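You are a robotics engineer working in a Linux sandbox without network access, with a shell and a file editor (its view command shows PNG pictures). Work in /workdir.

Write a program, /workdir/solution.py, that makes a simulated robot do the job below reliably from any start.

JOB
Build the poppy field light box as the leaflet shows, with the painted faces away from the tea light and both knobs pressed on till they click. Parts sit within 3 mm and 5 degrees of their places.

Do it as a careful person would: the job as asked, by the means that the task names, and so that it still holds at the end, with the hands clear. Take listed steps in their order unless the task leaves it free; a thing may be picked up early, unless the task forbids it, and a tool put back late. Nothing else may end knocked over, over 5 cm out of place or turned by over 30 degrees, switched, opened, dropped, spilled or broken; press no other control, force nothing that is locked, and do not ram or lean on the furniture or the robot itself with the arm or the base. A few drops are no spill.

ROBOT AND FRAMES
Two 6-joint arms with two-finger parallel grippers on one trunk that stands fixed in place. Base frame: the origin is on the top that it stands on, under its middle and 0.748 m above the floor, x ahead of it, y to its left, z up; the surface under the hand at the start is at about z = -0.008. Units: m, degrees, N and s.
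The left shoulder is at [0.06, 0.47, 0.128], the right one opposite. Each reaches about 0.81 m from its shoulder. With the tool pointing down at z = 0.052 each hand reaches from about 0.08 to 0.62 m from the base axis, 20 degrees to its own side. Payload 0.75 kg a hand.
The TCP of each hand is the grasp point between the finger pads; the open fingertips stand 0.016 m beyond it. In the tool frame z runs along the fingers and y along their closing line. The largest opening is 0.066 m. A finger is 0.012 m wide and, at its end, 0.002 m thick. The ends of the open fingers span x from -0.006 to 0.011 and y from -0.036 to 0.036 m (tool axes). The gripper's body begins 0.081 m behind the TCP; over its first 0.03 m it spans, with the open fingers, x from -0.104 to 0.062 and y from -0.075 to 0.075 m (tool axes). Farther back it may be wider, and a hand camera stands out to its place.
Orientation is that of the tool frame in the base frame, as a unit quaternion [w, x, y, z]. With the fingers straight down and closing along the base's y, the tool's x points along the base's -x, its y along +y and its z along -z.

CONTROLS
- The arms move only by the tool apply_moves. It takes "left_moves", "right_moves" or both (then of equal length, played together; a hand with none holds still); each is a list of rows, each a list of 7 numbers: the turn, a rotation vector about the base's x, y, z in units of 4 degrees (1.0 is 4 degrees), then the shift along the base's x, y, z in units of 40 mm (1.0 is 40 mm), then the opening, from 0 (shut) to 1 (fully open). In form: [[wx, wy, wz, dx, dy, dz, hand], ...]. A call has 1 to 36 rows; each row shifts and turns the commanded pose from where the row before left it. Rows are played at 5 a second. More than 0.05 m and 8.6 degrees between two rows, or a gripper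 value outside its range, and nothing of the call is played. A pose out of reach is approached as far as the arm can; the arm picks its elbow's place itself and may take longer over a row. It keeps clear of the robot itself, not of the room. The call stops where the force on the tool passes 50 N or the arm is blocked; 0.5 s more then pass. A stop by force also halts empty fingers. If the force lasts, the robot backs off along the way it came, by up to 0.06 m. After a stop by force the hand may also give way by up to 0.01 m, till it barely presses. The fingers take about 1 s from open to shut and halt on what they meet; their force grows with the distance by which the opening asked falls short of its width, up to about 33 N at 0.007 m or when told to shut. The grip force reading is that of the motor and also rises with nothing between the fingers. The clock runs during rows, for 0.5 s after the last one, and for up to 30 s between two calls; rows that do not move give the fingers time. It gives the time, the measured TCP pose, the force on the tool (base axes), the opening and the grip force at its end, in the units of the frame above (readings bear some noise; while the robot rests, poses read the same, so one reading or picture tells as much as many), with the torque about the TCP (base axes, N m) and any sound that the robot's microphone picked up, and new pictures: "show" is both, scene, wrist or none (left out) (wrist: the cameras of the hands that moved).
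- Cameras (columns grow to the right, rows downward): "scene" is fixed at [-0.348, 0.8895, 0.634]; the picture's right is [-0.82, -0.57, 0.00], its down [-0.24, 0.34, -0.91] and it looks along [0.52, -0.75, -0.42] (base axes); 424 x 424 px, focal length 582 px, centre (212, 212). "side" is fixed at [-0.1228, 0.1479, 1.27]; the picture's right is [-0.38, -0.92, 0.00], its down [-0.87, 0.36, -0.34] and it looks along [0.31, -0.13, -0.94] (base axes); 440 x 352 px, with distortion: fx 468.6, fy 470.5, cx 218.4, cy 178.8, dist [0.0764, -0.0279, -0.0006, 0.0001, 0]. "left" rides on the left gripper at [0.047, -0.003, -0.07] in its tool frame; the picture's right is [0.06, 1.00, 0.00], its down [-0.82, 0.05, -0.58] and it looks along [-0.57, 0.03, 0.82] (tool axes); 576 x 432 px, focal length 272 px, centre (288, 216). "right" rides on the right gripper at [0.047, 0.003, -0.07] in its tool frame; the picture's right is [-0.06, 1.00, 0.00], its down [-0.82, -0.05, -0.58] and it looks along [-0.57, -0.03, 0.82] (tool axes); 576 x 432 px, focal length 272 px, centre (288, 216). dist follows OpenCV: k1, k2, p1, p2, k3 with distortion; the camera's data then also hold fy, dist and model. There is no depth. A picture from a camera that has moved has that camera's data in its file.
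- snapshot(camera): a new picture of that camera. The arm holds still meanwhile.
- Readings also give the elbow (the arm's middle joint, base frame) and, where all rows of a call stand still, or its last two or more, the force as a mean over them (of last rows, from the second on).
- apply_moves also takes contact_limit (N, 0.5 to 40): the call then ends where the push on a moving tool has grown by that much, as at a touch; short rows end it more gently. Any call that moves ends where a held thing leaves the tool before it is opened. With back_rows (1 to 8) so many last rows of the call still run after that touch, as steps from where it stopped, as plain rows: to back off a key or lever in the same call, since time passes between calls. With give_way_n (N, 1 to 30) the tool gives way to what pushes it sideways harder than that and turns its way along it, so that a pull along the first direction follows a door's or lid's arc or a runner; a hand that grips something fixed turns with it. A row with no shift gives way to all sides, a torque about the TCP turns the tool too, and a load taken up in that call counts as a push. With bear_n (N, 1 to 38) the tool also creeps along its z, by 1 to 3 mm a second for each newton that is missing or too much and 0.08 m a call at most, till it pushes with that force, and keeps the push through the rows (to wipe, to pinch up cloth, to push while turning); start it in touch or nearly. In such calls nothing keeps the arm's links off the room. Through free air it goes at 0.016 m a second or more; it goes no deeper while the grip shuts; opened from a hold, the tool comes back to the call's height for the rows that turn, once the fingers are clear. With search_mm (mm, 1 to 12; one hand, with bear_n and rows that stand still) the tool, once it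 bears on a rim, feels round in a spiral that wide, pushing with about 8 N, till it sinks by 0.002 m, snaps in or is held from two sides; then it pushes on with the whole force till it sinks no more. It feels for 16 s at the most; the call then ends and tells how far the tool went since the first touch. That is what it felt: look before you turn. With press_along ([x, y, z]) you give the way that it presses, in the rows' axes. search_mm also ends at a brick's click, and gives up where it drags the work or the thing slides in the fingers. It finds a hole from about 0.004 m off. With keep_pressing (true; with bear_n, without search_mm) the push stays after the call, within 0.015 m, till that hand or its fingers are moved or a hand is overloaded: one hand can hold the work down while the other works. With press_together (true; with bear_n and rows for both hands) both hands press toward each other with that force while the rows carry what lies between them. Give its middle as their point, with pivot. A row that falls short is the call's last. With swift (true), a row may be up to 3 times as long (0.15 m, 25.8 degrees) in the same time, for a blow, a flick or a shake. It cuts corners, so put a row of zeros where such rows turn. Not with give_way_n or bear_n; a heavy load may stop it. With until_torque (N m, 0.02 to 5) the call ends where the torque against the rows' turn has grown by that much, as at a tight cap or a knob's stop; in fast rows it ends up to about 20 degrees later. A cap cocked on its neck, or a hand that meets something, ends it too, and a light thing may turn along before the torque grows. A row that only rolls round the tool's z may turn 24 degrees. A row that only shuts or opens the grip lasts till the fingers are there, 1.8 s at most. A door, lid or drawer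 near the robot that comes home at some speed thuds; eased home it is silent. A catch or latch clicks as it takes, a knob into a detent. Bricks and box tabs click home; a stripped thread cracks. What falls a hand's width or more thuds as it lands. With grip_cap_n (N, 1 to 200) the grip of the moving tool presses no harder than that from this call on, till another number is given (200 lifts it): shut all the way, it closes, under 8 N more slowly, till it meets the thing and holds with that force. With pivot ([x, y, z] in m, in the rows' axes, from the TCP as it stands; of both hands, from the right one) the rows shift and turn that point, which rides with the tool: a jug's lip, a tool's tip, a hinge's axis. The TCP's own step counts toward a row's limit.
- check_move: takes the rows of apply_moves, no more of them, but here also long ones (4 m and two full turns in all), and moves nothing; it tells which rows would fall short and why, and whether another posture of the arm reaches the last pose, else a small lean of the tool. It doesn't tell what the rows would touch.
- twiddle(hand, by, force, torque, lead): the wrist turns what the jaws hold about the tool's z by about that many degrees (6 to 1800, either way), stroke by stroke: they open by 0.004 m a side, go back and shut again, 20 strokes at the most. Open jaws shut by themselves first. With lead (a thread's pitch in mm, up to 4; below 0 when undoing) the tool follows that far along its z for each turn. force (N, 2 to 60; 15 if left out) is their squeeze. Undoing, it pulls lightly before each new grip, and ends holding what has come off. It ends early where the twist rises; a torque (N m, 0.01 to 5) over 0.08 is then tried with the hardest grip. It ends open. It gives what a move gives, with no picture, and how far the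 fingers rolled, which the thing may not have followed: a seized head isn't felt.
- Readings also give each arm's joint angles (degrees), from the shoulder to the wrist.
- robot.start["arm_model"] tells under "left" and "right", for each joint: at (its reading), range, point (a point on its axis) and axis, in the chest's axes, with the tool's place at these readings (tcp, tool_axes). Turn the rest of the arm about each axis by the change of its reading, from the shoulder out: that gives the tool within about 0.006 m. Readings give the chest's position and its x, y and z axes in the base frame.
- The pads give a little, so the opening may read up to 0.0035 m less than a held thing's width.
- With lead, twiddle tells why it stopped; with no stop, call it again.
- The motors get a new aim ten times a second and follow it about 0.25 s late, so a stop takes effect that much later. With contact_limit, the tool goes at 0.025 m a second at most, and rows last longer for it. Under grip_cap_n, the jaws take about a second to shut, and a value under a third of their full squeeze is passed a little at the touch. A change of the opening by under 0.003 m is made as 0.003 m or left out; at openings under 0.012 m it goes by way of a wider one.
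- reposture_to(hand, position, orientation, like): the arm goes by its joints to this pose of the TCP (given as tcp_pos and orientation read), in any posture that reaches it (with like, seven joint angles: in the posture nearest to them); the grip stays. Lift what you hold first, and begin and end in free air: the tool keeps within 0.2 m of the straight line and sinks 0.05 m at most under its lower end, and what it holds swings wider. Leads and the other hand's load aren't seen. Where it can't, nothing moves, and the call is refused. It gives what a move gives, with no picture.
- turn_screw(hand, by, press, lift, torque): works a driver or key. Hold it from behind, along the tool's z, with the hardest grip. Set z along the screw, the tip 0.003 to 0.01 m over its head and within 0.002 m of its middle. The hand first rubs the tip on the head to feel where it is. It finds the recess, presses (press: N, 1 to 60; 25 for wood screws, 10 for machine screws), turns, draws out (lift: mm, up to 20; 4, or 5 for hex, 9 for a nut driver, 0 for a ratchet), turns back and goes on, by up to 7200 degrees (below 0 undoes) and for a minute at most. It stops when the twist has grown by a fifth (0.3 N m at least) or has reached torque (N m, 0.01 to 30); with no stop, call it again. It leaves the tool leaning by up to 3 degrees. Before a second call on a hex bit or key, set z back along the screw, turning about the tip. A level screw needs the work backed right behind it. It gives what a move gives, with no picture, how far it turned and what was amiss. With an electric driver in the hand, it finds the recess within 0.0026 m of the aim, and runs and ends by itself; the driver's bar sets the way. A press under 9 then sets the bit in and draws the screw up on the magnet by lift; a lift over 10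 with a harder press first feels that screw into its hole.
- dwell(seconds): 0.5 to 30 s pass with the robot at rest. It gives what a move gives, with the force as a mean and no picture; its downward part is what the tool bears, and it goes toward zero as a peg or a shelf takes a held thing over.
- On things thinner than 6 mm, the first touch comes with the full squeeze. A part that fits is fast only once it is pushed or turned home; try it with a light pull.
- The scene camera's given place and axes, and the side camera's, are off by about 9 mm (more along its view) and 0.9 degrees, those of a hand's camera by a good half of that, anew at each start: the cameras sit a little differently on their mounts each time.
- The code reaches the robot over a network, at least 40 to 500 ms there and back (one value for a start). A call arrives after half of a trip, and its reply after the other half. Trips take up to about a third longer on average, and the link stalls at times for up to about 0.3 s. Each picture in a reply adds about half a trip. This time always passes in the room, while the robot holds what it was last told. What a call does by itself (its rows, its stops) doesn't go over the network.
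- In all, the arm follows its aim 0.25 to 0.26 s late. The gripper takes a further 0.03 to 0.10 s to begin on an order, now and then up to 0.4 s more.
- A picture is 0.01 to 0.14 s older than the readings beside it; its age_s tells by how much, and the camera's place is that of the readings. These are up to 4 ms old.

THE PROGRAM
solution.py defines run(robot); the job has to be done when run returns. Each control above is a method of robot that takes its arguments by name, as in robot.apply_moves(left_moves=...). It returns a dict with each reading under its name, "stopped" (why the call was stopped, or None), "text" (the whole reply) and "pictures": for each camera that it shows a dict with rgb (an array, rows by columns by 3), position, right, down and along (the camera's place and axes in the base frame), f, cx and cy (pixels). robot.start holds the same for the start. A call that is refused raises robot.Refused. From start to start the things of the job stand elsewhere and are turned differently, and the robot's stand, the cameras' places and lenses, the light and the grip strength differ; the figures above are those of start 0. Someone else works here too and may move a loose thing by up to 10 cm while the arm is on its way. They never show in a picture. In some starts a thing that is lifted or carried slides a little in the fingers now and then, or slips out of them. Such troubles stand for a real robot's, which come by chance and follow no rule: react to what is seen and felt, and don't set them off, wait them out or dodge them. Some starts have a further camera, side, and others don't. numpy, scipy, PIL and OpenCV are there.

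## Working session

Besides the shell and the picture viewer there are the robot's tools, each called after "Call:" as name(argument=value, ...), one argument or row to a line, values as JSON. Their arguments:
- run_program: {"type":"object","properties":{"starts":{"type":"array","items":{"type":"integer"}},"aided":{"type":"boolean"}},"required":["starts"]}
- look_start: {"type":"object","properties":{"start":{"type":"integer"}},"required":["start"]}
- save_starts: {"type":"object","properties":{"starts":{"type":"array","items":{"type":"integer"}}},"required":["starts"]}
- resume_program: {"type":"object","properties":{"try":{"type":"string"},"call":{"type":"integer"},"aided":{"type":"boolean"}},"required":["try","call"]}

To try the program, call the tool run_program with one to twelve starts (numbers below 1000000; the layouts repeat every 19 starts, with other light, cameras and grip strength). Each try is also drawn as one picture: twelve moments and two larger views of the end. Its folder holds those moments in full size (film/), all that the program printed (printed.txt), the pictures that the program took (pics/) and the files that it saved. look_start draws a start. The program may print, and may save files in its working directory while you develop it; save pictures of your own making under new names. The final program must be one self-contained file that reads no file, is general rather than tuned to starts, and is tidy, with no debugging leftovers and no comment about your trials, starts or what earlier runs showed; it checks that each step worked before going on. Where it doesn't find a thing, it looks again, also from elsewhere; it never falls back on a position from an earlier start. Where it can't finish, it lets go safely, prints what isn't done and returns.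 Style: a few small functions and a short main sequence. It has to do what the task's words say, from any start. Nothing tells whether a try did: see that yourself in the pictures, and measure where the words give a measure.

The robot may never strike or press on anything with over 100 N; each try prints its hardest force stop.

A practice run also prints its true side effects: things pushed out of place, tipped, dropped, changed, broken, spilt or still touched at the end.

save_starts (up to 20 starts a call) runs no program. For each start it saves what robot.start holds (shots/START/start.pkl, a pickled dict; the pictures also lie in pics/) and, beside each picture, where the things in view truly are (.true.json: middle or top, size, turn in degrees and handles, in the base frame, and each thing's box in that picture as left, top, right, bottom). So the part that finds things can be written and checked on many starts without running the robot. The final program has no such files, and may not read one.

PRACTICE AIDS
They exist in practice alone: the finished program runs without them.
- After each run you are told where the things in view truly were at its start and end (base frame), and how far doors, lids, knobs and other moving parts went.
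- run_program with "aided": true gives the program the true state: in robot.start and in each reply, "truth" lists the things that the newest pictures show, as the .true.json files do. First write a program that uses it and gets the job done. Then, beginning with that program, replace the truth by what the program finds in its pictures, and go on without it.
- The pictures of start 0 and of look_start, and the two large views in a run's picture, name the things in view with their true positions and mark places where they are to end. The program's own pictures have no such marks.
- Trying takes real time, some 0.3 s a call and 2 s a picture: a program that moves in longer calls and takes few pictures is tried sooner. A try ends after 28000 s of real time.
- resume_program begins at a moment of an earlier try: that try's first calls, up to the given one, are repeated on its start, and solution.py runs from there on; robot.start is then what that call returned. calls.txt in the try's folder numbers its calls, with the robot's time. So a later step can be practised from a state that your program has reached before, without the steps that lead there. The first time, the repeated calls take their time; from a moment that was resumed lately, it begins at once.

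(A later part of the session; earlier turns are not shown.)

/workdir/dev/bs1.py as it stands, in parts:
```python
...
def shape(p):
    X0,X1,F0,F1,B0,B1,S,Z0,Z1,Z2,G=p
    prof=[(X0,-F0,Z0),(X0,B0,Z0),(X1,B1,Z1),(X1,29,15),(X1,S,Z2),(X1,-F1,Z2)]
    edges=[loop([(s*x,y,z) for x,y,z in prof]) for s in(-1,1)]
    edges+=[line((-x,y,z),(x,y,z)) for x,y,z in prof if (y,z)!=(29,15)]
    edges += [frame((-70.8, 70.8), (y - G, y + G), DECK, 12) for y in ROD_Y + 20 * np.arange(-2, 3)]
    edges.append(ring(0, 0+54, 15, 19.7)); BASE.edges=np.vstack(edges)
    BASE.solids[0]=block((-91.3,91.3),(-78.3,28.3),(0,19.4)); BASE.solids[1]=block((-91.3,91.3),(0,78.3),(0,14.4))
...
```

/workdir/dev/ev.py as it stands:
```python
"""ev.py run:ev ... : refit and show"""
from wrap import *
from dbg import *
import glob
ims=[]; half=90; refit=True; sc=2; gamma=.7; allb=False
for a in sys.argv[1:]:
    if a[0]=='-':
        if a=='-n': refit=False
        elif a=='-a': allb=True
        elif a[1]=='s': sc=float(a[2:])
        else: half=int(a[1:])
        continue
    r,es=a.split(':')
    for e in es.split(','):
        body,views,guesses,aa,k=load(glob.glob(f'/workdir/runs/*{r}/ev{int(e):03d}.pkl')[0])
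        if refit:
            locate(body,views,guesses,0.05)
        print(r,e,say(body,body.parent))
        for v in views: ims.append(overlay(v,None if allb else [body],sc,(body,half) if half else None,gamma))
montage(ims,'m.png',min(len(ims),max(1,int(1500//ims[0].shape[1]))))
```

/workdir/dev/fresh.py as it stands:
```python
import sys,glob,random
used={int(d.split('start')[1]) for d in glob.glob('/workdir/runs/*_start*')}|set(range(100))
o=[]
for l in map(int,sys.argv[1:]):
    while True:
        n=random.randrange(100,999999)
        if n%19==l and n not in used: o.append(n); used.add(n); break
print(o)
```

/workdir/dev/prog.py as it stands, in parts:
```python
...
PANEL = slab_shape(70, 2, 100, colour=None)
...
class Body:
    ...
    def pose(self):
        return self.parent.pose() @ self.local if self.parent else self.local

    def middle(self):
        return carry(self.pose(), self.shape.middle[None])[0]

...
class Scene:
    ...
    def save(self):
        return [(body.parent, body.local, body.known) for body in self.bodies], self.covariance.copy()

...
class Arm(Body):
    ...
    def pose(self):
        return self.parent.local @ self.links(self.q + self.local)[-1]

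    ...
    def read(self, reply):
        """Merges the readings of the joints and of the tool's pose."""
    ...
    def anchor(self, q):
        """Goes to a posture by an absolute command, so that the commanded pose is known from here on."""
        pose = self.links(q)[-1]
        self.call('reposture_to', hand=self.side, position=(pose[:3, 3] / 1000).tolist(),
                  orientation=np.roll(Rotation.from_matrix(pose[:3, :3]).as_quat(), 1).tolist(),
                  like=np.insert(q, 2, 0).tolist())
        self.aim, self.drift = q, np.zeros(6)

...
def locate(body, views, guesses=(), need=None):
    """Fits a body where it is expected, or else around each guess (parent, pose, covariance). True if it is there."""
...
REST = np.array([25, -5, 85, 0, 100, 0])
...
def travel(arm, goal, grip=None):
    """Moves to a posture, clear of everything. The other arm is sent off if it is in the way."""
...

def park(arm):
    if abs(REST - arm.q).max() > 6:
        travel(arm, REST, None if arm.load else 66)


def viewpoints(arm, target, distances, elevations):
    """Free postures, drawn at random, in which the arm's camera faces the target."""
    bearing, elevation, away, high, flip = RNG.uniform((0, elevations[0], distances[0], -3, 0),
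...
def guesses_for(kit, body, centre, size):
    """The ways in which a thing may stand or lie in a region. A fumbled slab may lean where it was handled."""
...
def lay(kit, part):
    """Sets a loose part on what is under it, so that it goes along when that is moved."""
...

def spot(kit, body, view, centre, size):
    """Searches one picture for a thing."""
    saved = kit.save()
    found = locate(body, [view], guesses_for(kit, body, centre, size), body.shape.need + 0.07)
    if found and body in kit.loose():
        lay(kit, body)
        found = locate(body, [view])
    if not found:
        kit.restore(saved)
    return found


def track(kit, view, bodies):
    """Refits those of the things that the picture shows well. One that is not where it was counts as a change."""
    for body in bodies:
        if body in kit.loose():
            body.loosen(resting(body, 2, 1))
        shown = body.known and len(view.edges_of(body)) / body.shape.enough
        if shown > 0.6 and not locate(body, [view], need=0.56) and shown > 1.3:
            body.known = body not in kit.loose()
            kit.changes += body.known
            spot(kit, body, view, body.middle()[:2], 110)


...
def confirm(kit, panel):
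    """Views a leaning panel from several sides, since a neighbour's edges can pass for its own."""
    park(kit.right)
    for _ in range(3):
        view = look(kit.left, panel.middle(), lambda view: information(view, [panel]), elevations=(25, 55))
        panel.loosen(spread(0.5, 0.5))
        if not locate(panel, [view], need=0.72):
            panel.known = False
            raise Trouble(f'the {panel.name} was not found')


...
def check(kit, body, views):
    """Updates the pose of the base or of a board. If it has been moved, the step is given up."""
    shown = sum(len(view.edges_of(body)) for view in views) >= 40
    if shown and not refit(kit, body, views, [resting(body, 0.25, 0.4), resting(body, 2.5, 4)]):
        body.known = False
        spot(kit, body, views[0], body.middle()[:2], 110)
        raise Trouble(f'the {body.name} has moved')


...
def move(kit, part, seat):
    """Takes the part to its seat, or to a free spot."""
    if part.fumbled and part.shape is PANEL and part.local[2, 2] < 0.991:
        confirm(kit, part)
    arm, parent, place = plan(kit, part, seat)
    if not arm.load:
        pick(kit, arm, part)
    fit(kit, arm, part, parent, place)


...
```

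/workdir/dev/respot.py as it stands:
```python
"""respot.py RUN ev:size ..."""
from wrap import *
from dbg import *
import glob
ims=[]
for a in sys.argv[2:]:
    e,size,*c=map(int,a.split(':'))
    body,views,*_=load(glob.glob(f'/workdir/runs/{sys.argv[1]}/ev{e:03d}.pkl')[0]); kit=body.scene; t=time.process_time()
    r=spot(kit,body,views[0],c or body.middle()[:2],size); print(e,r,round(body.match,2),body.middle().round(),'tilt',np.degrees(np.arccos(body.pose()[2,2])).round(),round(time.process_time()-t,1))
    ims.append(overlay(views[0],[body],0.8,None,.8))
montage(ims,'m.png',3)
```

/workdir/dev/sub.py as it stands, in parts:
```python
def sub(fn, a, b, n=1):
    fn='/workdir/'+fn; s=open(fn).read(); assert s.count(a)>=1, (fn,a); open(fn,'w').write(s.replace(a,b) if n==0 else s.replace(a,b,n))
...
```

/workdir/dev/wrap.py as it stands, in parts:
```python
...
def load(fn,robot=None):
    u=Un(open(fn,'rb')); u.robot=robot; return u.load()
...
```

```bash
cd /workdir/dev; export OMP_NUM_THREADS=1; sed -n 545,600p ../runs/048_start525355/dev.txt; python ev.py -0 -s1.3 -n 048_start525355:195; python respot.py 048_start876857 138:110;  python respot.py 048_start370947 126:110; python ev.py -0 -s1.3 048_start525355:195,196
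```

```text
 measure c390 in base [-78.4 -27.3 156.2] in tool [23.4  0.7 91.7]
 BIAS wall 0 -0.7 1.0 0.8
  settle 3.28 in 0
 lower c390 z155.5 err [2.3 1.6 0.7] [ 0.4 -0.4 -0.7]
  settle 0.50 in 0
 lower c391 z132.0 err [ 0.2  0.1 -0.9] [-0.   0.1 -0.2]
  ev192 c393 l+r  ok  base [320.5   5.8   0. ] yaw 88.6 tilt 0.0 match 0.90 on table n [253, 1] S0 0.1s
  ev193 c393 l+r  ok  side wall [23.7  0.9 91.6] yaw -179.8 tilt 170.3 match 0.87 on right tool n [78, 60] S0 0.1s
  ev194 c393 l+r  ok  side wall [23.7  0.8 91.6] yaw -179.8 tilt 170.3 match 0.88 on right tool n [78, 60] S0 0.1s
 measure c393 in base [-80.  -25.1 131.3] in tool [23.7  0.9 91.6]
 BIAS wall 1 -0.4 1.3 0.7
SLIP c394 side wall in base [-80. -25. 134.]
  TROUBLE 396 injected slip
 squeeze c397 0 -> 0.0 F 24.0
  travel c399 left [25. -6. 86. -0. 99.  0.] err [ 0.1 -0.5  0.7 -0.3 -0.6  0.3]
  travel c401 right [ 26.  -9. 104.  19.  79. -72.] err [ 0.8 -0.4  0.6 -1.6 -0.5  1.1]
  MOVED c402 side wall [-29.  67.  14.] at [338. -76.  59.] yaw -91.0 tilt 0
  ev195 c402 r  BAD base [320.5   5.9   0. ] yaw 88.6 tilt 0.0 match 0.55 on table n [301] S0 0.1s
  ev196 c402 r G20 ok  base [324.1 164.9   0. ] yaw 87.7 tilt 0.0 match 0.64 on table n [286] S0 1.2s
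  ev197 c402 r  ok  parts board [ 306.3 -225.2    0. ] yaw -90.0 tilt 0.0 match 0.99 on table n [120] S0 0.0s
  ev198 c402 r  ok  panel rack [289.3 227.   -0. ] yaw -89.9 tilt 0.0 match 0.86 on table n [96] S0 0.0s
  ev199 c402 r  ok  roof [  0.2 -68.1   6. ] yaw 179.8 tilt 0.0 match 0.79 on parts board n [130] S0 0.0s
  ev200 c402 r G52 ok  side wall [344.7 -78.9  17.9] yaw -1.0 tilt 4.1 match 0.89 on table n [115] S0 2.8s
  ev201 c402 r  ok  side wall [344.9 -79.5  18.6] yaw -1.3 tilt 3.9 match 0.88 on table n [115] S0 0.0s
PLAN c402 side wall left tilt 31/30 base [-80. -25.  20.]
  travel c403 right [ 25.  -5.  85.  -0. 100.  -0.] err [-0.3  0.3  0.  -0.2  0.1 -0.5]
  travel c405 left [  77.   43.   45.  -33.   82. -106.] err [-0.1  0.1 -0.4  0.3 -0.1 -0.3]
  ev202 c406 l  ok  side wall [344.1 -77.2  19.6] yaw -0.7 tilt 0.8 match 0.82 on table n [114] S0 0.1s
  settle 1.13 in 0
  settle 2.80 in 3
 squeeze c412 0 -> 13.1 F 32.4
  travel c415 left [  68.   13.   76.  -32.   80. -116.] err [ 0.3  0.8 -0.3  0.1  0.2  0.4]
  travel c416 right [ 43.  44.  39.  42.  91. -85.] err [ 0.2  0.3 -1.4 -0.8  0.5  1. ]
  MOVED c417 grooved base [-2. 94.  0.] at [312. 100.  57.] yaw 94.0 tilt 0
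  MOVED c417 green grass pa [ -2. 102.   0.] at [377. 106.  52.] yaw 94.0 tilt 0
  MOVED c417 red poppy pane [-2. 99.  0.] at [357. 103.  52.] yaw 94.0 tilt 0
  MOVED c417 yellow wheat p [ 1. 98.  0.] at [340. 102.  52.] yaw 94.0 tilt 4
  MOVED c417 purple hill pa [-4. 95.  0.] at [316. 100.  52.] yaw 94.0 tilt 0
  MOVED c417 blue sky panel [-2. 94.  0.] at [297. 100.  52.] yaw 95.0 tilt 0
  MOVED c417 electric tea l [-3. 88.  0.] at [258.  96.  21.] yaw -54.0 tilt 0
  MOVED c417 cut-out board [-12.  53.   0.] at [273. 280.   3.] yaw -86.0 tilt 0
  ev203 c417 r  BAD base [324.  166.8   0. ] yaw 87.7 tilt 0.0 match 0.25 on table n [197] S0 0.1s
  ev204 c417 r  BAD base [324.  166.8   0. ] yaw 87.7 tilt 0.0 match 0.43 on table n [197] S0 0.1s
  ev205 c417 r G20 BAD base [324.  166.8   0. ] yaw 87.7 tilt 0.0 match 0.33 on table n [211] S0 1.1s
  TROUBLE 417 the base has moved
 squeeze c418 0 -> 13.1 F 32.8
  travel c421 left [ 25.  -5.  85.  -0. 100.   0.] err [ 0.3  0.4 -0.  -0.2  0.4  0. ]
  travel c423 right [40. 36. 54. 50. 79. 96.] err [-0.4 -0.6  1.2  1.  -0.8 -1. ]
  ev206 c424 r  ok  parts board [ 305.9 -225.5    0. ] yaw -90.1 tilt 0.0 match 0.98 on table n [38] S0 0.1s
  ev207 c424 r  BAD panel rack [289.3 226.6  -0. ] yaw -90.0 tilt 0.0 match 0.29 on table n [103] S0 0.0s
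  ev208 c424 r G30 ok  panel rack [276.1 281.5  -0. ] yaw -85.2 tilt 0.0 match 0.83 on table n [81] S0 1.4s
  ev209 c424 r G20 BAD base [323.9 166.9   0. ] yaw 87.7 tilt 0.0 match 0.56 on table n [277] S0 1.2s
  travel c426 right [ 56.  33.  44.  13.  92. -44.] err [ 0.3  0.5 -1.6 -0.8  1.3  0.1]
  ev210 c427 r  ok  panel rack [276.4 281.1  -0. ] yaw -85.2 tilt 0.0 match 0.82 on table n [138] S0 0.1s
  ev211 c427 r G20 ok  base [317. 100.  -0.] yaw 94.6 tilt 0.0 match 0.92 on table n [198] S0 1.5s
PLAN c427 side wall left tilt 4/30 base [-80. -25.  20.]
048_start525355 195 base [320.5   5.9   0. ] yaw 88.6 tilt 0.0 match 0.90
138 True 0.94 [228.  33.  59.] tilt 6.0 0.3
126 False 0.63 [117.  52. 204.] tilt 0.0 0.5
048_start525355 195 base [320.5   5.9   0. ] yaw 88.7 tilt 0.0 match 0.56
048_start525355 196 base [325.4 164.2   0. ] yaw 86.8 tilt 0.0 match 0.57
```

View /workdir/dev/m.png

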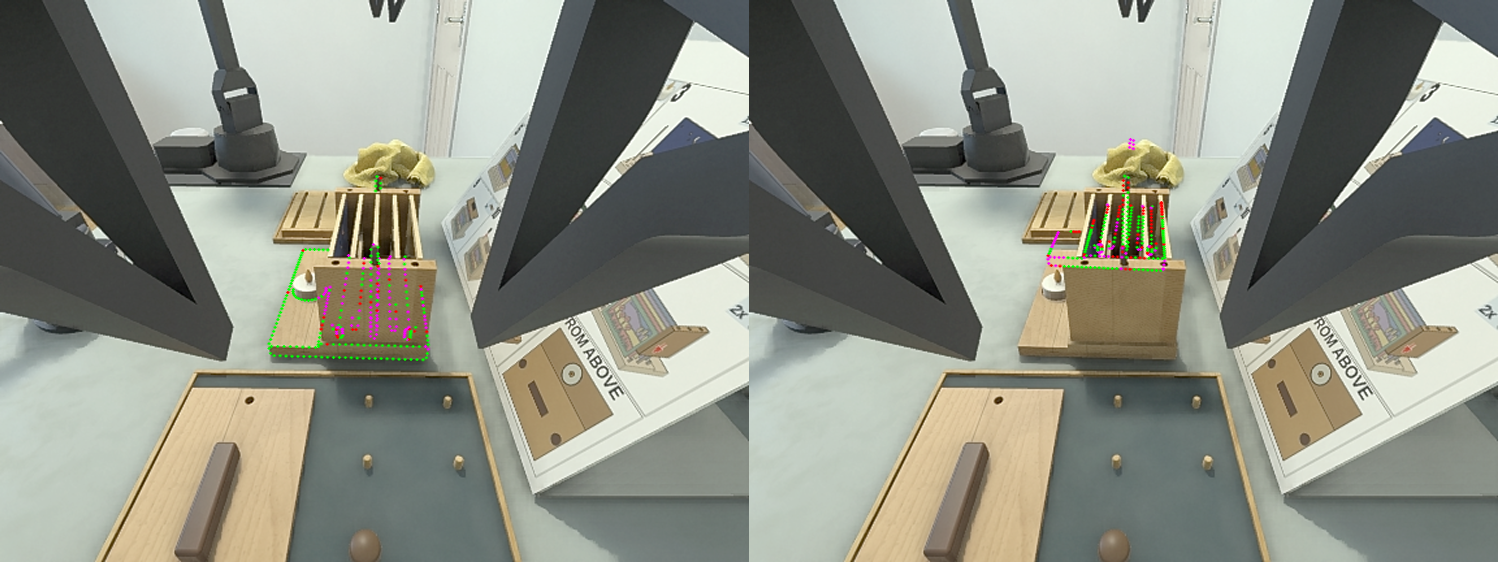

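```bash
cd /workdir/dev; cat > /tmp/e2.py <<'EOF'
from sub import *
sub('src/f_survey.py','''def spot(kit, body, view, centre, size):
    """Searches one picture for a thing."""
    saved = kit.save()
    found = locate(body, [view], guesses_for(kit, body, centre, size), body.shape.need + 0.07)
''','''def spot(kit, body, view, centre, size, rival=0):
    """Searches one picture for a thing. It has to match clearly better than the rival, its match at its old place."""
    saved = kit.save()
    found = locate(body, [view], guesses_for(kit, body, centre, size), max(body.shape.need + 0.07, rival + 0.17))
''')
sub('src/f_survey.py','''            spot(kit, body, view, body.middle()[:2], 110)
''','''            spot(kit, body, view, body.middle()[:2], 110, body.match)
''')
sub('src/h_handle.py','''        spot(kit, body, views[0], body.middle()[:2], 110)
''','''        spot(kit, body, views[0], body.middle()[:2], 110, body.match)
''')
sub('src/h_handle.py','''    """Views a leaning panel from several sides, since a neighbour's edges can pass for its own."""
''','''    """Views a panel that is out of place from several sides, since a neighbour's edges can pass for its own."""
    if any(norm((parent.pose() @ local - panel.pose()) @ (0, 0, 50, 1)) < 6 for parent, local in panel.places.values()):
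        return
''')
sub('src/h_handle.py','''    if part.fumbled and part.shape is PANEL and part.local[2, 2] < 0.991:
''','''    if part.fumbled and part.shape is PANEL:
''')
EOF
python - < /tmp/e2.py; bash build.sh; awk 'length>120' prog.py
# statistics: for BAD followed by G ok of same body & call, old match vs new match
cat > /tmp/st.py <<'EOF'
import glob,re
rows=[]
for f in sorted(glob.glob('/workdir/runs/0[2-4]*/dev.txt')):
    L=open(f).read().split('\n')
    for a,b in zip(L,L[1:]):
        ma=re.match(r'\s+ev(\d+) c(\d+) \S+\s+BAD (.+?) \[(.*?)\].*match ([\d.]+)',a); mb=re.match(r'\s+ev(\d+) c(\d+) \S+ G\d+ ok  (.+?) \[(.*?)\].*match ([\d.]+)',b)
        if ma and mb and ma[2]==mb[2] and ma[3]==mb[3]:
            rows.append((float(mb[5])-float(ma[5]),f.split('/')[3],ma[1],ma[3],ma[4],mb[4],ma[5],mb[5]))
rows.sort()
print(len(rows))
for r in rows[:16]: print(*r[1:],sep=' | ')
EOF
python /tmp/st.py
```

```text
32
048_start525355 | 195 | base | 320.5   5.9   0.  | 324.1 164.9   0.  | 0.55 | 0.64
034_start1234 | 033 | yellow panel |  8.2 67.1 18.1 |  1.9 67.6 10.8 | 0.52 | 0.70
045_start34483 | 303 | knob | 46.3 40.9 13.2 |  366.6 -333.4    2.7 | 0.47 | 0.67
021_start27 | 110 | panel rack | 276.1 214.4   0.  | 275.7 239.   -0.  | 0.54 | 0.75
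048_start219449 | 382 | side wall | 160.9 223.1  -0.  | 152.8 205.8  16.3 | 0.55 | 0.79
048_start219449 | 361 | side wall | 161.7 236.7  15.2 | 166.7 233.8  21.  | 0.51 | 0.77
025_start34 | 019 | base | 249.4  -3.4   0.  | 250.8  -4.1  -0.  | 0.55 | 0.84
048_start219449 | 241 | side wall |  437.7 -132.3    5.6 |  93.7 -28.8  27.9 | 0.40 | 0.73
021_start23 | 204 | knob | 15.7 32.3 14.  |  257.9 -235.3   14.  | 0.51 | 0.85
021_start25 | 025 | base | 170.8 -13.   -0.  | 156.6 -15.7  -0.  | 0.55 | 0.89
021_start27 | 034 | panel rack | 241.1 206.6   0.  | 276.4 213.9  -0.  | 0.55 | 0.92
045_start170956 | 271 | base | 274.3  15.   -0.  | 284.1 199.7  -0.  | 0.25 | 0.64
032_start680599 | 040 | panel rack | 222.  223.5  -0.  | 256.9 225.7   0.  | 0.49 | 0.93
021_start22 | 002 | base | 176.5  -3.9   0.  | 244.4 -22.6   0.  | 0.39 | 0.85
021_start26 | 108 | base | 229.   41.3  -0.  | 233.9  68.9   0.  | 0.35 | 0.84
044_start226828 | 016 | base | 171.2 -13.   -0.  | 164.4 -15.1   0.  | 0.43 | 0.96
```

```bash
cd /workdir/runs; echo first; grep -h "G[0-9]* ok  base" 0[2-4]*/dev.txt | awk '{print $4,$(NF-6)}' | head -0; cat > /tmp/st2.py <<'EOF'
import glob,re
a=[];b=[]
for f in sorted(glob.glob('/workdir/runs/0[2-4]*/dev.txt')):
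    step=False
    for l in open(f):
        step|=l.startswith('STEP')
        m=re.match(r'\s+ev(\d+) c(\d+) \S+ G(\d+) (ok |BAD) base \[(.*?)\].*match ([\d.]+)',l)
        if m: (b if step else a).append((float(m[6]),m[4],f.split('/')[3],m[1],m[5]))
a.sort(); b.sort()
print([x[0] for x in a])
for x in b: print(x)
EOF
python /tmp/st2.py; grep -n -A14 "ev271" 045_start170956/dev.txt | cut -c1-150
```

```text
first
[0.16, 0.32, 0.36, 0.82, 0.82, 0.83, 0.84, 0.84, 0.85, 0.85, 0.85, 0.85, 0.88, 0.88, 0.88, 0.89, 0.89, 0.89, 0.89, 0.9, 0.9, 0.9, 0.9, 0.9, 0.9, 0.9, 0.91, 0.91, 0.91, 0.91, 0.91, 0.91, 0.91, 0.91, 0.91, 0.91, 0.92, 0.92, 0.92, 0.92, 0.92, 0.92, 0.92, 0.92, 0.92, 0.92, 0.92, 0.92, 0.92, 0.92, 0.93, 0.93, 0.93, 0.93, 0.93, 0.93, 0.93, 0.93, 0.93, 0.93, 0.93, 0.93, 0.94, 0.94, 0.94, 0.94, 0.94, 0.94, 0.94, 0.94, 0.94, 0.94, 0.94, 0.94, 0.94, 0.94, 0.95, 0.95, 0.95, 0.95, 0.95, 0.95, 0.95, 0.95, 0.95, 0.95, 0.95, 0.95, 0.95, 0.95, 0.95, 0.95, 0.95, 0.96, 0.96, 0.96, 0.96, 0.96, 0.96, 0.97, 0.97, 0.97, 0.97, 0.97, 0.97, 0.98]
(0.21, 'BAD', '025_start51', '179', '275.9  14.7   0. ')
(0.29, 'BAD', '045_start170956', '390', '283.4 203.5  -0. ')
(0.32, 'BAD', '048_start876857', '261', '230.6  41.   -0. ')
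(0.32, 'BAD', '048_start876857', '311', '231.4  40.9   0. ')
(0.33, 'BAD', '045_start170956', '288', '283.3 202.5  -0. ')
(0.33, 'BAD', '048_start525355', '205', '324.  166.8   0. ')
(0.33, 'BAD', '048_start876857', '228', '230.4  41.7  -0. ')
(0.38, 'BAD', '048_start876857', '349', '231.1  41.1  -0. ')
(0.42, 'BAD', '045_start170956', '392', '283.4 203.5  -0. ')
(0.42, 'BAD', '045_start170956', '411', '283.4 203.5  -0. ')
(0.43, 'BAD', '045_start170956', '415', '283.4 203.5  -0. ')
(0.45, 'BAD', '045_start170956', '394', '283.4 203.5  -0. ')
(0.46, 'BAD', '025_start61', '196', '180.3   5.1   0. ')
(0.46, 'BAD', '045_start170956', '407', '283.4 203.5  -0. ')
(0.48, 'BAD', '021_start25', '106', '162.8 -37.7  -0. ')
(0.51, 'BAD', '025_start61', '145', '180.4   4.4   0. ')
(0.53, 'BAD', '045_start170956', '399', '283.4 203.5  -0. ')
(0.54, 'BAD', '045_start34483', '239', '296.2 -36.6  -0. ')
(0.55, 'BAD', '045_start170956', '380', '283.4 203.3  -0. ')
(0.56, 'BAD', '048_start525355', '209', '323.9 166.9   0. ')
(0.58, 'BAD', '021_start27', '108', '292.9 -19.2  -0. ')
(0.58, 'BAD', '045_start170956', '341', '283.4 202.3  -0. ')
(0.59, 'BAD', '045_start170956', '326', '283.3 202.2  -0. ')
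(0.59, 'BAD', '045_start170956', '331', '283.3 202.2  -0. ')
(0.59, 'BAD', '045_start170956', '403', '283.4 203.5  -0. ')
(0.6, 'BAD', '045_start170956', '397', '283.4 203.5  -0. ')
(0.6, 'BAD', '045_start170956', '401', '283.4 203.5  -0. ')
(0.61, 'BAD', '045_start170956', '283', '283.1 202.8  -0. ')
(0.62, 'BAD', '045_start170956', '337', '283.3 202.2  -0. ')
(0.63, 'BAD', '045_start170956', '321', '283.3 202.2  -0. ')
(0.64, 'ok ', '045_start170956', '272', '284.1 199.7  -0. ')
(0.64, 'ok ', '048_start525355', '196', '324.1 164.9   0. ')
(0.66, 'BAD', '025_start51', '184', '275.9  14.6   0. ')
(0.67, 'BAD', '021_start25', '080', '164.6 -11.3  -0. ')
(0.67, 'ok ', '048_start876857', '265', '230.7  40.8   0. ')
(0.69, 'BAD', '025_start61', '150', '180.2   4.3   0. ')
(0.71, 'ok ', '048_start876857', '317', '230.7  41.   -0. ')
(0.72, 'ok ', '025_start61', '154', '180.8   5.3   0. ')
(0.73, 'ok ', '048_start876857', '234', '230.5  41.2  -0. ')
(0.73, 'ok ', '048_start876857', '353', '231.7  40.7   0. ')
(0.79, 'ok ', '025_start51', '188', '277.   14.8  -0. ')
(0.79, 'ok ', '025_start61', '200', '180.6   5.7   0. ')
(0.79, 'ok ', '045_start170956', '418', '265.7 -24.4   0. ')
(0.81, 'ok ', '021_start25', '087', '162.7 -37.4  -0. ')
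(0.84, 'ok ', '021_start26', '109', '233.9  68.9   0. ')
(0.91, 'ok ', '021_start25', '108', '164.5 -40.7  -0. ')
(0.92, 'ok ', '048_start525355', '211', '317. 100.  -0.')
(0.94, 'ok ', '021_start27', '114', '258.   43.7   0. ')
652:  ev271 c379 r  BAD base [274.3  15.   -0. ] yaw -173.2 tilt 0.0 match 0.25 on table n [160] S0 0.1s
653-  ev272 c379 r G20 ok  base [284.1 199.7  -0. ] yaw -173.1 tilt 0.0 match 0.64 on table n [176] S0 1.3s
654-  ev273 c379 r  ok  parts board [ 257.9 -233.1    0. ] yaw -92.1 tilt 0.0 match 0.83 on table n [117] S0 0.0s
655-  ev274 c379 r  BAD panel rack [254.9 219.6  -0. ] yaw -92.2 tilt 0.0 match 0.38 on table n [111] S0 0.0s
656-  ev275 c379 r G30 BAD panel rack [254.9 219.6  -0. ] yaw -92.2 tilt 0.0 match 0.53 on table n [111] S0 1.0s
657-  ev276 c379 r G38 BAD roof [246.6 -76.3 176.9] yaw 139.5 tilt 3.0 match 0.53 on table n [249] S0 3.4s
658-  travel c380 right [ 60.   7.  74.   2. 106. -31.] err [ 0.1 -0.1 -0.3 -0.2  0.1  0.2]
659-  ev277 c381 r  ok  base [283.5 202.6  -0. ] yaw -173.1 tilt 0.0 match 0.61 on table n [170] S0 0.1s
660-  ev278 c381 r  ok  parts board [ 257.9 -233.1    0. ] yaw -92.1 tilt 0.0 match 0.81 on table n [117] S0 0.0s
661-  ev279 c381 r  BAD panel rack [255.  219.5  -0. ] yaw -92.2 tilt 0.0 match 0.55 on table n [114] S0 0.0s
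662-  ev280 c381 r G20 BAD panel rack [255.  219.5  -0. ] yaw -92.2 tilt 0.0 match 0.18 on table n [114] S0 0.8s
663-  ev281 c381 r G38 BAD roof [246.6 -76.3 176.9] yaw 139.5 tilt 3.0 match 0.49 on table n [231] S0 3.4s
664-  travel c382 right [ 62.  13.  62.   4. 114. -16.] err [-0.1 -0.   0.1  0.1 -0.1 -0.1]
665-  ev282 c383 r  BAD base [283.1 202.8  -0. ] yaw -173.2 tilt 0.0 match 0.41 on table n [170] S0 0.1s
666-  ev283 c383 r G20 BAD base [283.1 202.8  -0. ] yaw -173.2 tilt 0.0 match 0.61 on table n [170] S0 1.3s
```

```bash
cd /workdir/dev; cat > /tmp/e3.py <<'EOF'
from sub import *
sub('src/f_survey.py','''def spot(kit, body, view, centre, size, rival=0):
    """Searches one picture for a thing. It has to match clearly better than the rival, its match at its old place."""
    saved = kit.save()
    found = locate(body, [view], guesses_for(kit, body, centre, size), max(body.shape.need + 0.07, rival + 0.17))
''','''def spot(kit, body, view, centre, size):
    """Searches one picture for a thing. The base has to match best, since panels can pass for its grooves."""
    saved, need = kit.save(), body.shape.need + (0.13 if body is kit.base else 0.07)
    found = locate(body, [view], guesses_for(kit, body, centre, size), need)
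''')
sub('src/f_survey.py',''', 110, body.match)''',''', 110)''')
sub('src/h_handle.py',''', 110, body.match)''',''', 110)''')
EOF
python - < /tmp/e3.py; bash build.sh; awk 'length>120' prog.py; sed -n '/STEP 5/,/STEP 6/p' ../runs/048_start525355/dev.txt | head -40 | cut -c1-160
```

```text
STEP 5 c269 green panel
PLAN c269 green panel left tilt 20/20 base [  0. -65.   8.]
  travel c270 right [25. -5. 86.  0. 99. -0.] err [-0.2 -0.5  1.2  0.3 -0.7 -0.5]
  travel c271 left [ 53.  15.  88. -17.  95. 140.] err [ 0.  -0.2 -0.2 -0.   0.7 -0.8]
  ev138 c272 l  ok  panel rack [289.9 226.5  -0. ] yaw -90.0 tilt 0.0 match 0.96 on table n [133] S0 0.1s
  ev139 c272 l  ok  green panel [-0.1 36.2  6. ] yaw 0.2 tilt 0.1 match 0.99 on panel rack n [59] S0 0.0s
  settle 0.62 in 1
  settle 1.06 in 0
 squeeze c276 0 -> 2.9 F 32.4
  travel c280 left [ 52.  49.  13.   9. 107. -39.] err [  0.2  10.9 -20.7   0.4  12.2   2.1]
  travel c281 right [  31.   28.   80.   46.   71. -101.] err [ 0.3 -0.1 -0.5 -0.9 -0.2  0.5]
  ev140 c282 r  ok  base [321.4   8.8   0. ] yaw 88.4 tilt 0.0 match 0.92 on table n [256] S0 0.1s
  ev141 c282 r  ok  green panel [29.  -0.1 96.7] yaw 0.5 tilt 162.8 match 0.93 on left tool n [89] S0 0.0s
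 measure c282 in base [ -5.7 -63.4 140.1] in tool [29.  -0.1 96.7]
 BIAS panel 0 -3.0 -1.5 1.2
   ! 283 ['left hand out of reach, approached as far as the arm can: row 1 (row 1: the arm is stretched; short by 0.021 m and 2.0 degrees)']
  TROUBLE 283 the left arm stopped: out of reach
 squeeze c284 0 -> 2.9 F 32.0
PLAN c284 green panel left tilt 21/20 base [  0. -65.   8.]
  travel c286 left [ 53.  40.  31.   6.  97. -40.] err [ 0.  -0.1 -0.4 -0.1  0.1  0.3]
  travel c288 right [ 61.  -1. 117. -21.  28.  25.] err [-0.7 -0.4  0.9  1.8 -0.2 -2.1]
  ev142 c289 r  ok  base [321.6   8.8   0. ] yaw 88.4 tilt 0.0 match 0.90 on table n [127] S0 0.1s
  ev143 c289 r  ok  green panel [29.4 -0.2 98.4] yaw -0.1 tilt 163.0 match 0.95 on left tool n [95] S0 0.0s
 measure c289 in base [ -0.3 -65.  134. ] in tool [29.4 -0.2 98.4]
 BIAS panel 0 -0.3 -0.3 0.2
  settle 0.85 in 0
 lower c289 z133.0 err [-0.3 -0.   1. ] [-0.2  0.4  0.4]
  settle 1.71 in 0
 lower c290 z29.7 err [0.3 0.8 3.4] [-0.1 -0.1  0. ]
  ev144 c292 r+l  ok  base [321.8   8.7   0. ] yaw 88.4 tilt 0.0 match 0.88 on table n [124, 51] S0 0.2s
  ev145 c292 r+l  ok  base [321.8   8.8   0. ] yaw 88.4 tilt 0.0 match 0.88 on table n [124, 51] S0 0.1s
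  ev146 c292 r+l  ok  green panel [29.1 -0.2 98.2] yaw -0.1 tilt 163.0 match 0.86 on left tool n [79, 30] S0 0.1s
  ev147 c292 r+l  ok  green panel [29.1 -0.2 98.2] yaw -0.0 tilt 163.0 match 0.86 on left tool n [79, 30] S0 0.1s
 measure c292 in base [ -1.2 -64.   33.1] in tool [29.1 -0.2 98.2]
 BIAS panel 1 0.5 -0.1 0.3
  settle 0.42 in 5
 lower c297 z27.7 err [-0.  -0.3  0.3] [-0.  -0.1 -0. ]
 lower c298 z19.5 err [-0.2  0.3  0.1] [ 0.2 -0.2  0.1]
 lower c299 z19.5 err [-1.4  0.2 -0.2] [ 0.2 -0.1 -0.1]
 lower c300 z14.5 err [-1.5 -0.2  1. ] [0.  0.2 0.2]
```

```bash
cd /workdir/dev; export OMP_NUM_THREADS=1; cat > /tmp/dr.py <<'EOF'
import sys; sys.path.insert(0,'/workdir/dev')
from wrap import *
import glob
np.set_printoptions(suppress=True,linewidth=200)
for run in ['048_start525355','044_start392027','042_start5671']:
    fs=sorted(glob.glob(f'/workdir/runs/{run}/state*.pkl'),key=lambda f:int(f.split('state')[-1][:-4]))
    for f in fs[::2]:
        kit,*_=load(f)
        print(run,f.split('/')[-1],*[a.drift.round(1) for a in kit.arms])
C=pickle.load(open('/workdir/runs/048_start525355/calls.pkl','rb'))
for n,name,kw,o in C[276:284]:
    print(n,name,len(kw.get('left_moves',[])),o['left_joint angles'],o['left_tcp_pos'],o['clock'])
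    if 'left_moves' in kw: print('    sum',np.sum(kw['left_moves'],0)[:6]*(4,4,4,40,40,40))
EOF
python /tmp/dr.py
```

```text
048_start525355 state45.pkl [-0.1  0.1  0.2  0.  -0.2 -0. ] [-0.1 -0.2  0.4  0.  -0.1 -0. ]
048_start525355 state114.pkl [ 0.1 -0.6  2.  -0.2 -2.   0.2] [-0.1 -0.6  0.9  0.2 -0.2 -0.3]
048_start525355 state215.pkl [-0.1 -1.4  4.7  0.4 -4.6 -0.3] [-0.2 -1.2  1.9  0.3 -0.8 -0.9]
048_start525355 state307.pkl [ 0.   0.1  0.3  0.  -0.2  0.1] [ 0.2 -0.8  1.2 -0.  -0.4 -0.5]
044_start392027 state42.pkl [-0.   0.2 -0.1 -0.  -0.   0.1] [ 0.2  0.2 -0.2  0.  -0.   0.2]
044_start392027 state109.pkl [ 0.   0.1  0.2 -0.  -0.1  0.1] [ 0.3  0.3  0.6 -0.8 -0.3  0.5]
044_start392027 state165.pkl [-0.   0.1  0.1  0.1 -0.2 -0.1] [ 0.4  0.3  0.6 -0.8 -0.   0.8]
044_start392027 state218.pkl [ 0.   0.   0.   0.   0.  -0.1] [ 0.5  0.2  0.8 -0.7 -0.3  0.4]
044_start392027 state314.pkl [-0.1 -0.1  0.3  0.2 -0.2  0.1] [ 0.1 -0.3  1.1  0.2 -1.1 -0.2]
044_start392027 state402.pkl [-0.   0.1 -0.1  0.2  0.1  0.1] [ 0.3 -0.6  1.7 -0.5 -1.1 -0. ]
042_start5671 state45.pkl [-0.1  0.   0.1  0.   0.1 -0.1] [ 0.1  0.3 -0.3 -0.   0.1  0.1]
042_start5671 state104.pkl [-0.1  0.   0.2 -0.1  0.1 -0.1] [-0.   0.4 -0.2  0.1  0.   0.1]
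042_start5671 state182.pkl [ 0.1 -0.1  0.3 -0.1 -0.1  0.2] [-0.1  0.3  0.1 -0.3 -0.1  0.1]
042_start5671 state242.pkl [0.  0.  0.2 0.1 0.1 0.1] [-0.   0.2  0.1 -0.2 -0.1  0.2]
042_start5671 state335.pkl [ 0.1 -0.2  0.5 -0.1 -0.  -0. ] [ 0.   0.1  0.1 -0.  -0.2  0.2]
042_start5671 state411.pkl [ 0.1 -0.2  0.   0.1  0.1  0.1] [ 0.1  0.   0.2  0.  -0.1  0.2]
277 apply_moves 6 [51.5, 14.3, 0.0, 95.9, -17.3, 87.1, 140.5] [0.3292, 0.2278, 0.1184] 771.4
    sum [-1.24 -0.8  -0.03  1.05 -2.77 26.92]
278 apply_moves 14 [51.7, 11.7, 0.0, 73.6, -18.2, 111.1, 134.7] [0.3296, 0.2229, 0.2521] 775.0
    sum [  1.13   0.41   1.43  -0.65  -4.58 125.96]
279 apply_moves 36 [51.9, 41.7, 0.0, 25.1, 6.0, 104.9, -15.9] [0.3821, 0.0259, 0.2341] 783.5
    sum [ -28.21   14.57 -155.03   50.89 -197.32  -15.92]
280 apply_moves 13 [52.4, 49.0, 0.0, 12.9, 8.8, 106.6, -38.7] [0.3837, 0.0013, 0.2279] 786.9
    sum [ -3.7   -5.38 -23.76   3.09 -23.5   -4.31]
281 apply_moves 0 [52.4, 49.0, 0.0, 12.9, 8.8, 106.6, -38.7] [0.3837, 0.0013, 0.2279] 794.4Traceback (most recent call last):
  File "/tmp/dr.py", line 12, in <module>
    print(n,name,len(kw.get('left_moves',[])),o['left_joint angles'],o['left_tcp_pos'],o['clock'])
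                                              ~^^^^^^^^^^^^^^^^^^^^^
KeyError: 'left_joint angles'
```

```bash
cd /workdir/dev; cat > /tmp/e4.py <<'EOF'
from sub import *
sub('src/e_motion.py','''def park(arm):
    if abs(REST - arm.q).max() > 6:
        travel(arm, REST, None if arm.load else 66)
''','''def park(arm):
    """Sends the arm out of the way. There, a commanded pose that has drifted is set anew."""
    if abs(REST - arm.q).max() > 6:
        travel(arm, REST, None if arm.load else 66)
        if norm(arm.drift) > 1:
            arm.anchor(REST)
''')
EOF
python - < /tmp/e4.py; bash build.sh; awk 'length>120' prog.py; grep -n "rival\|def park" -A1 prog.py; cat cfg.json; cmp sol_wrap.py ../solution.py; python fresh.py 0 1 2 3 4 5 6 7 8 9 10 11
```

```text
906:def park(arm):
907-    """Sends the arm out of the way. There, a commanded pose that has drifted is set anew."""
{}
[10526, 238147, 921996, 337253, 851698, 646955, 94322, 700955, 656762, 88549, 61342, 67822]
```

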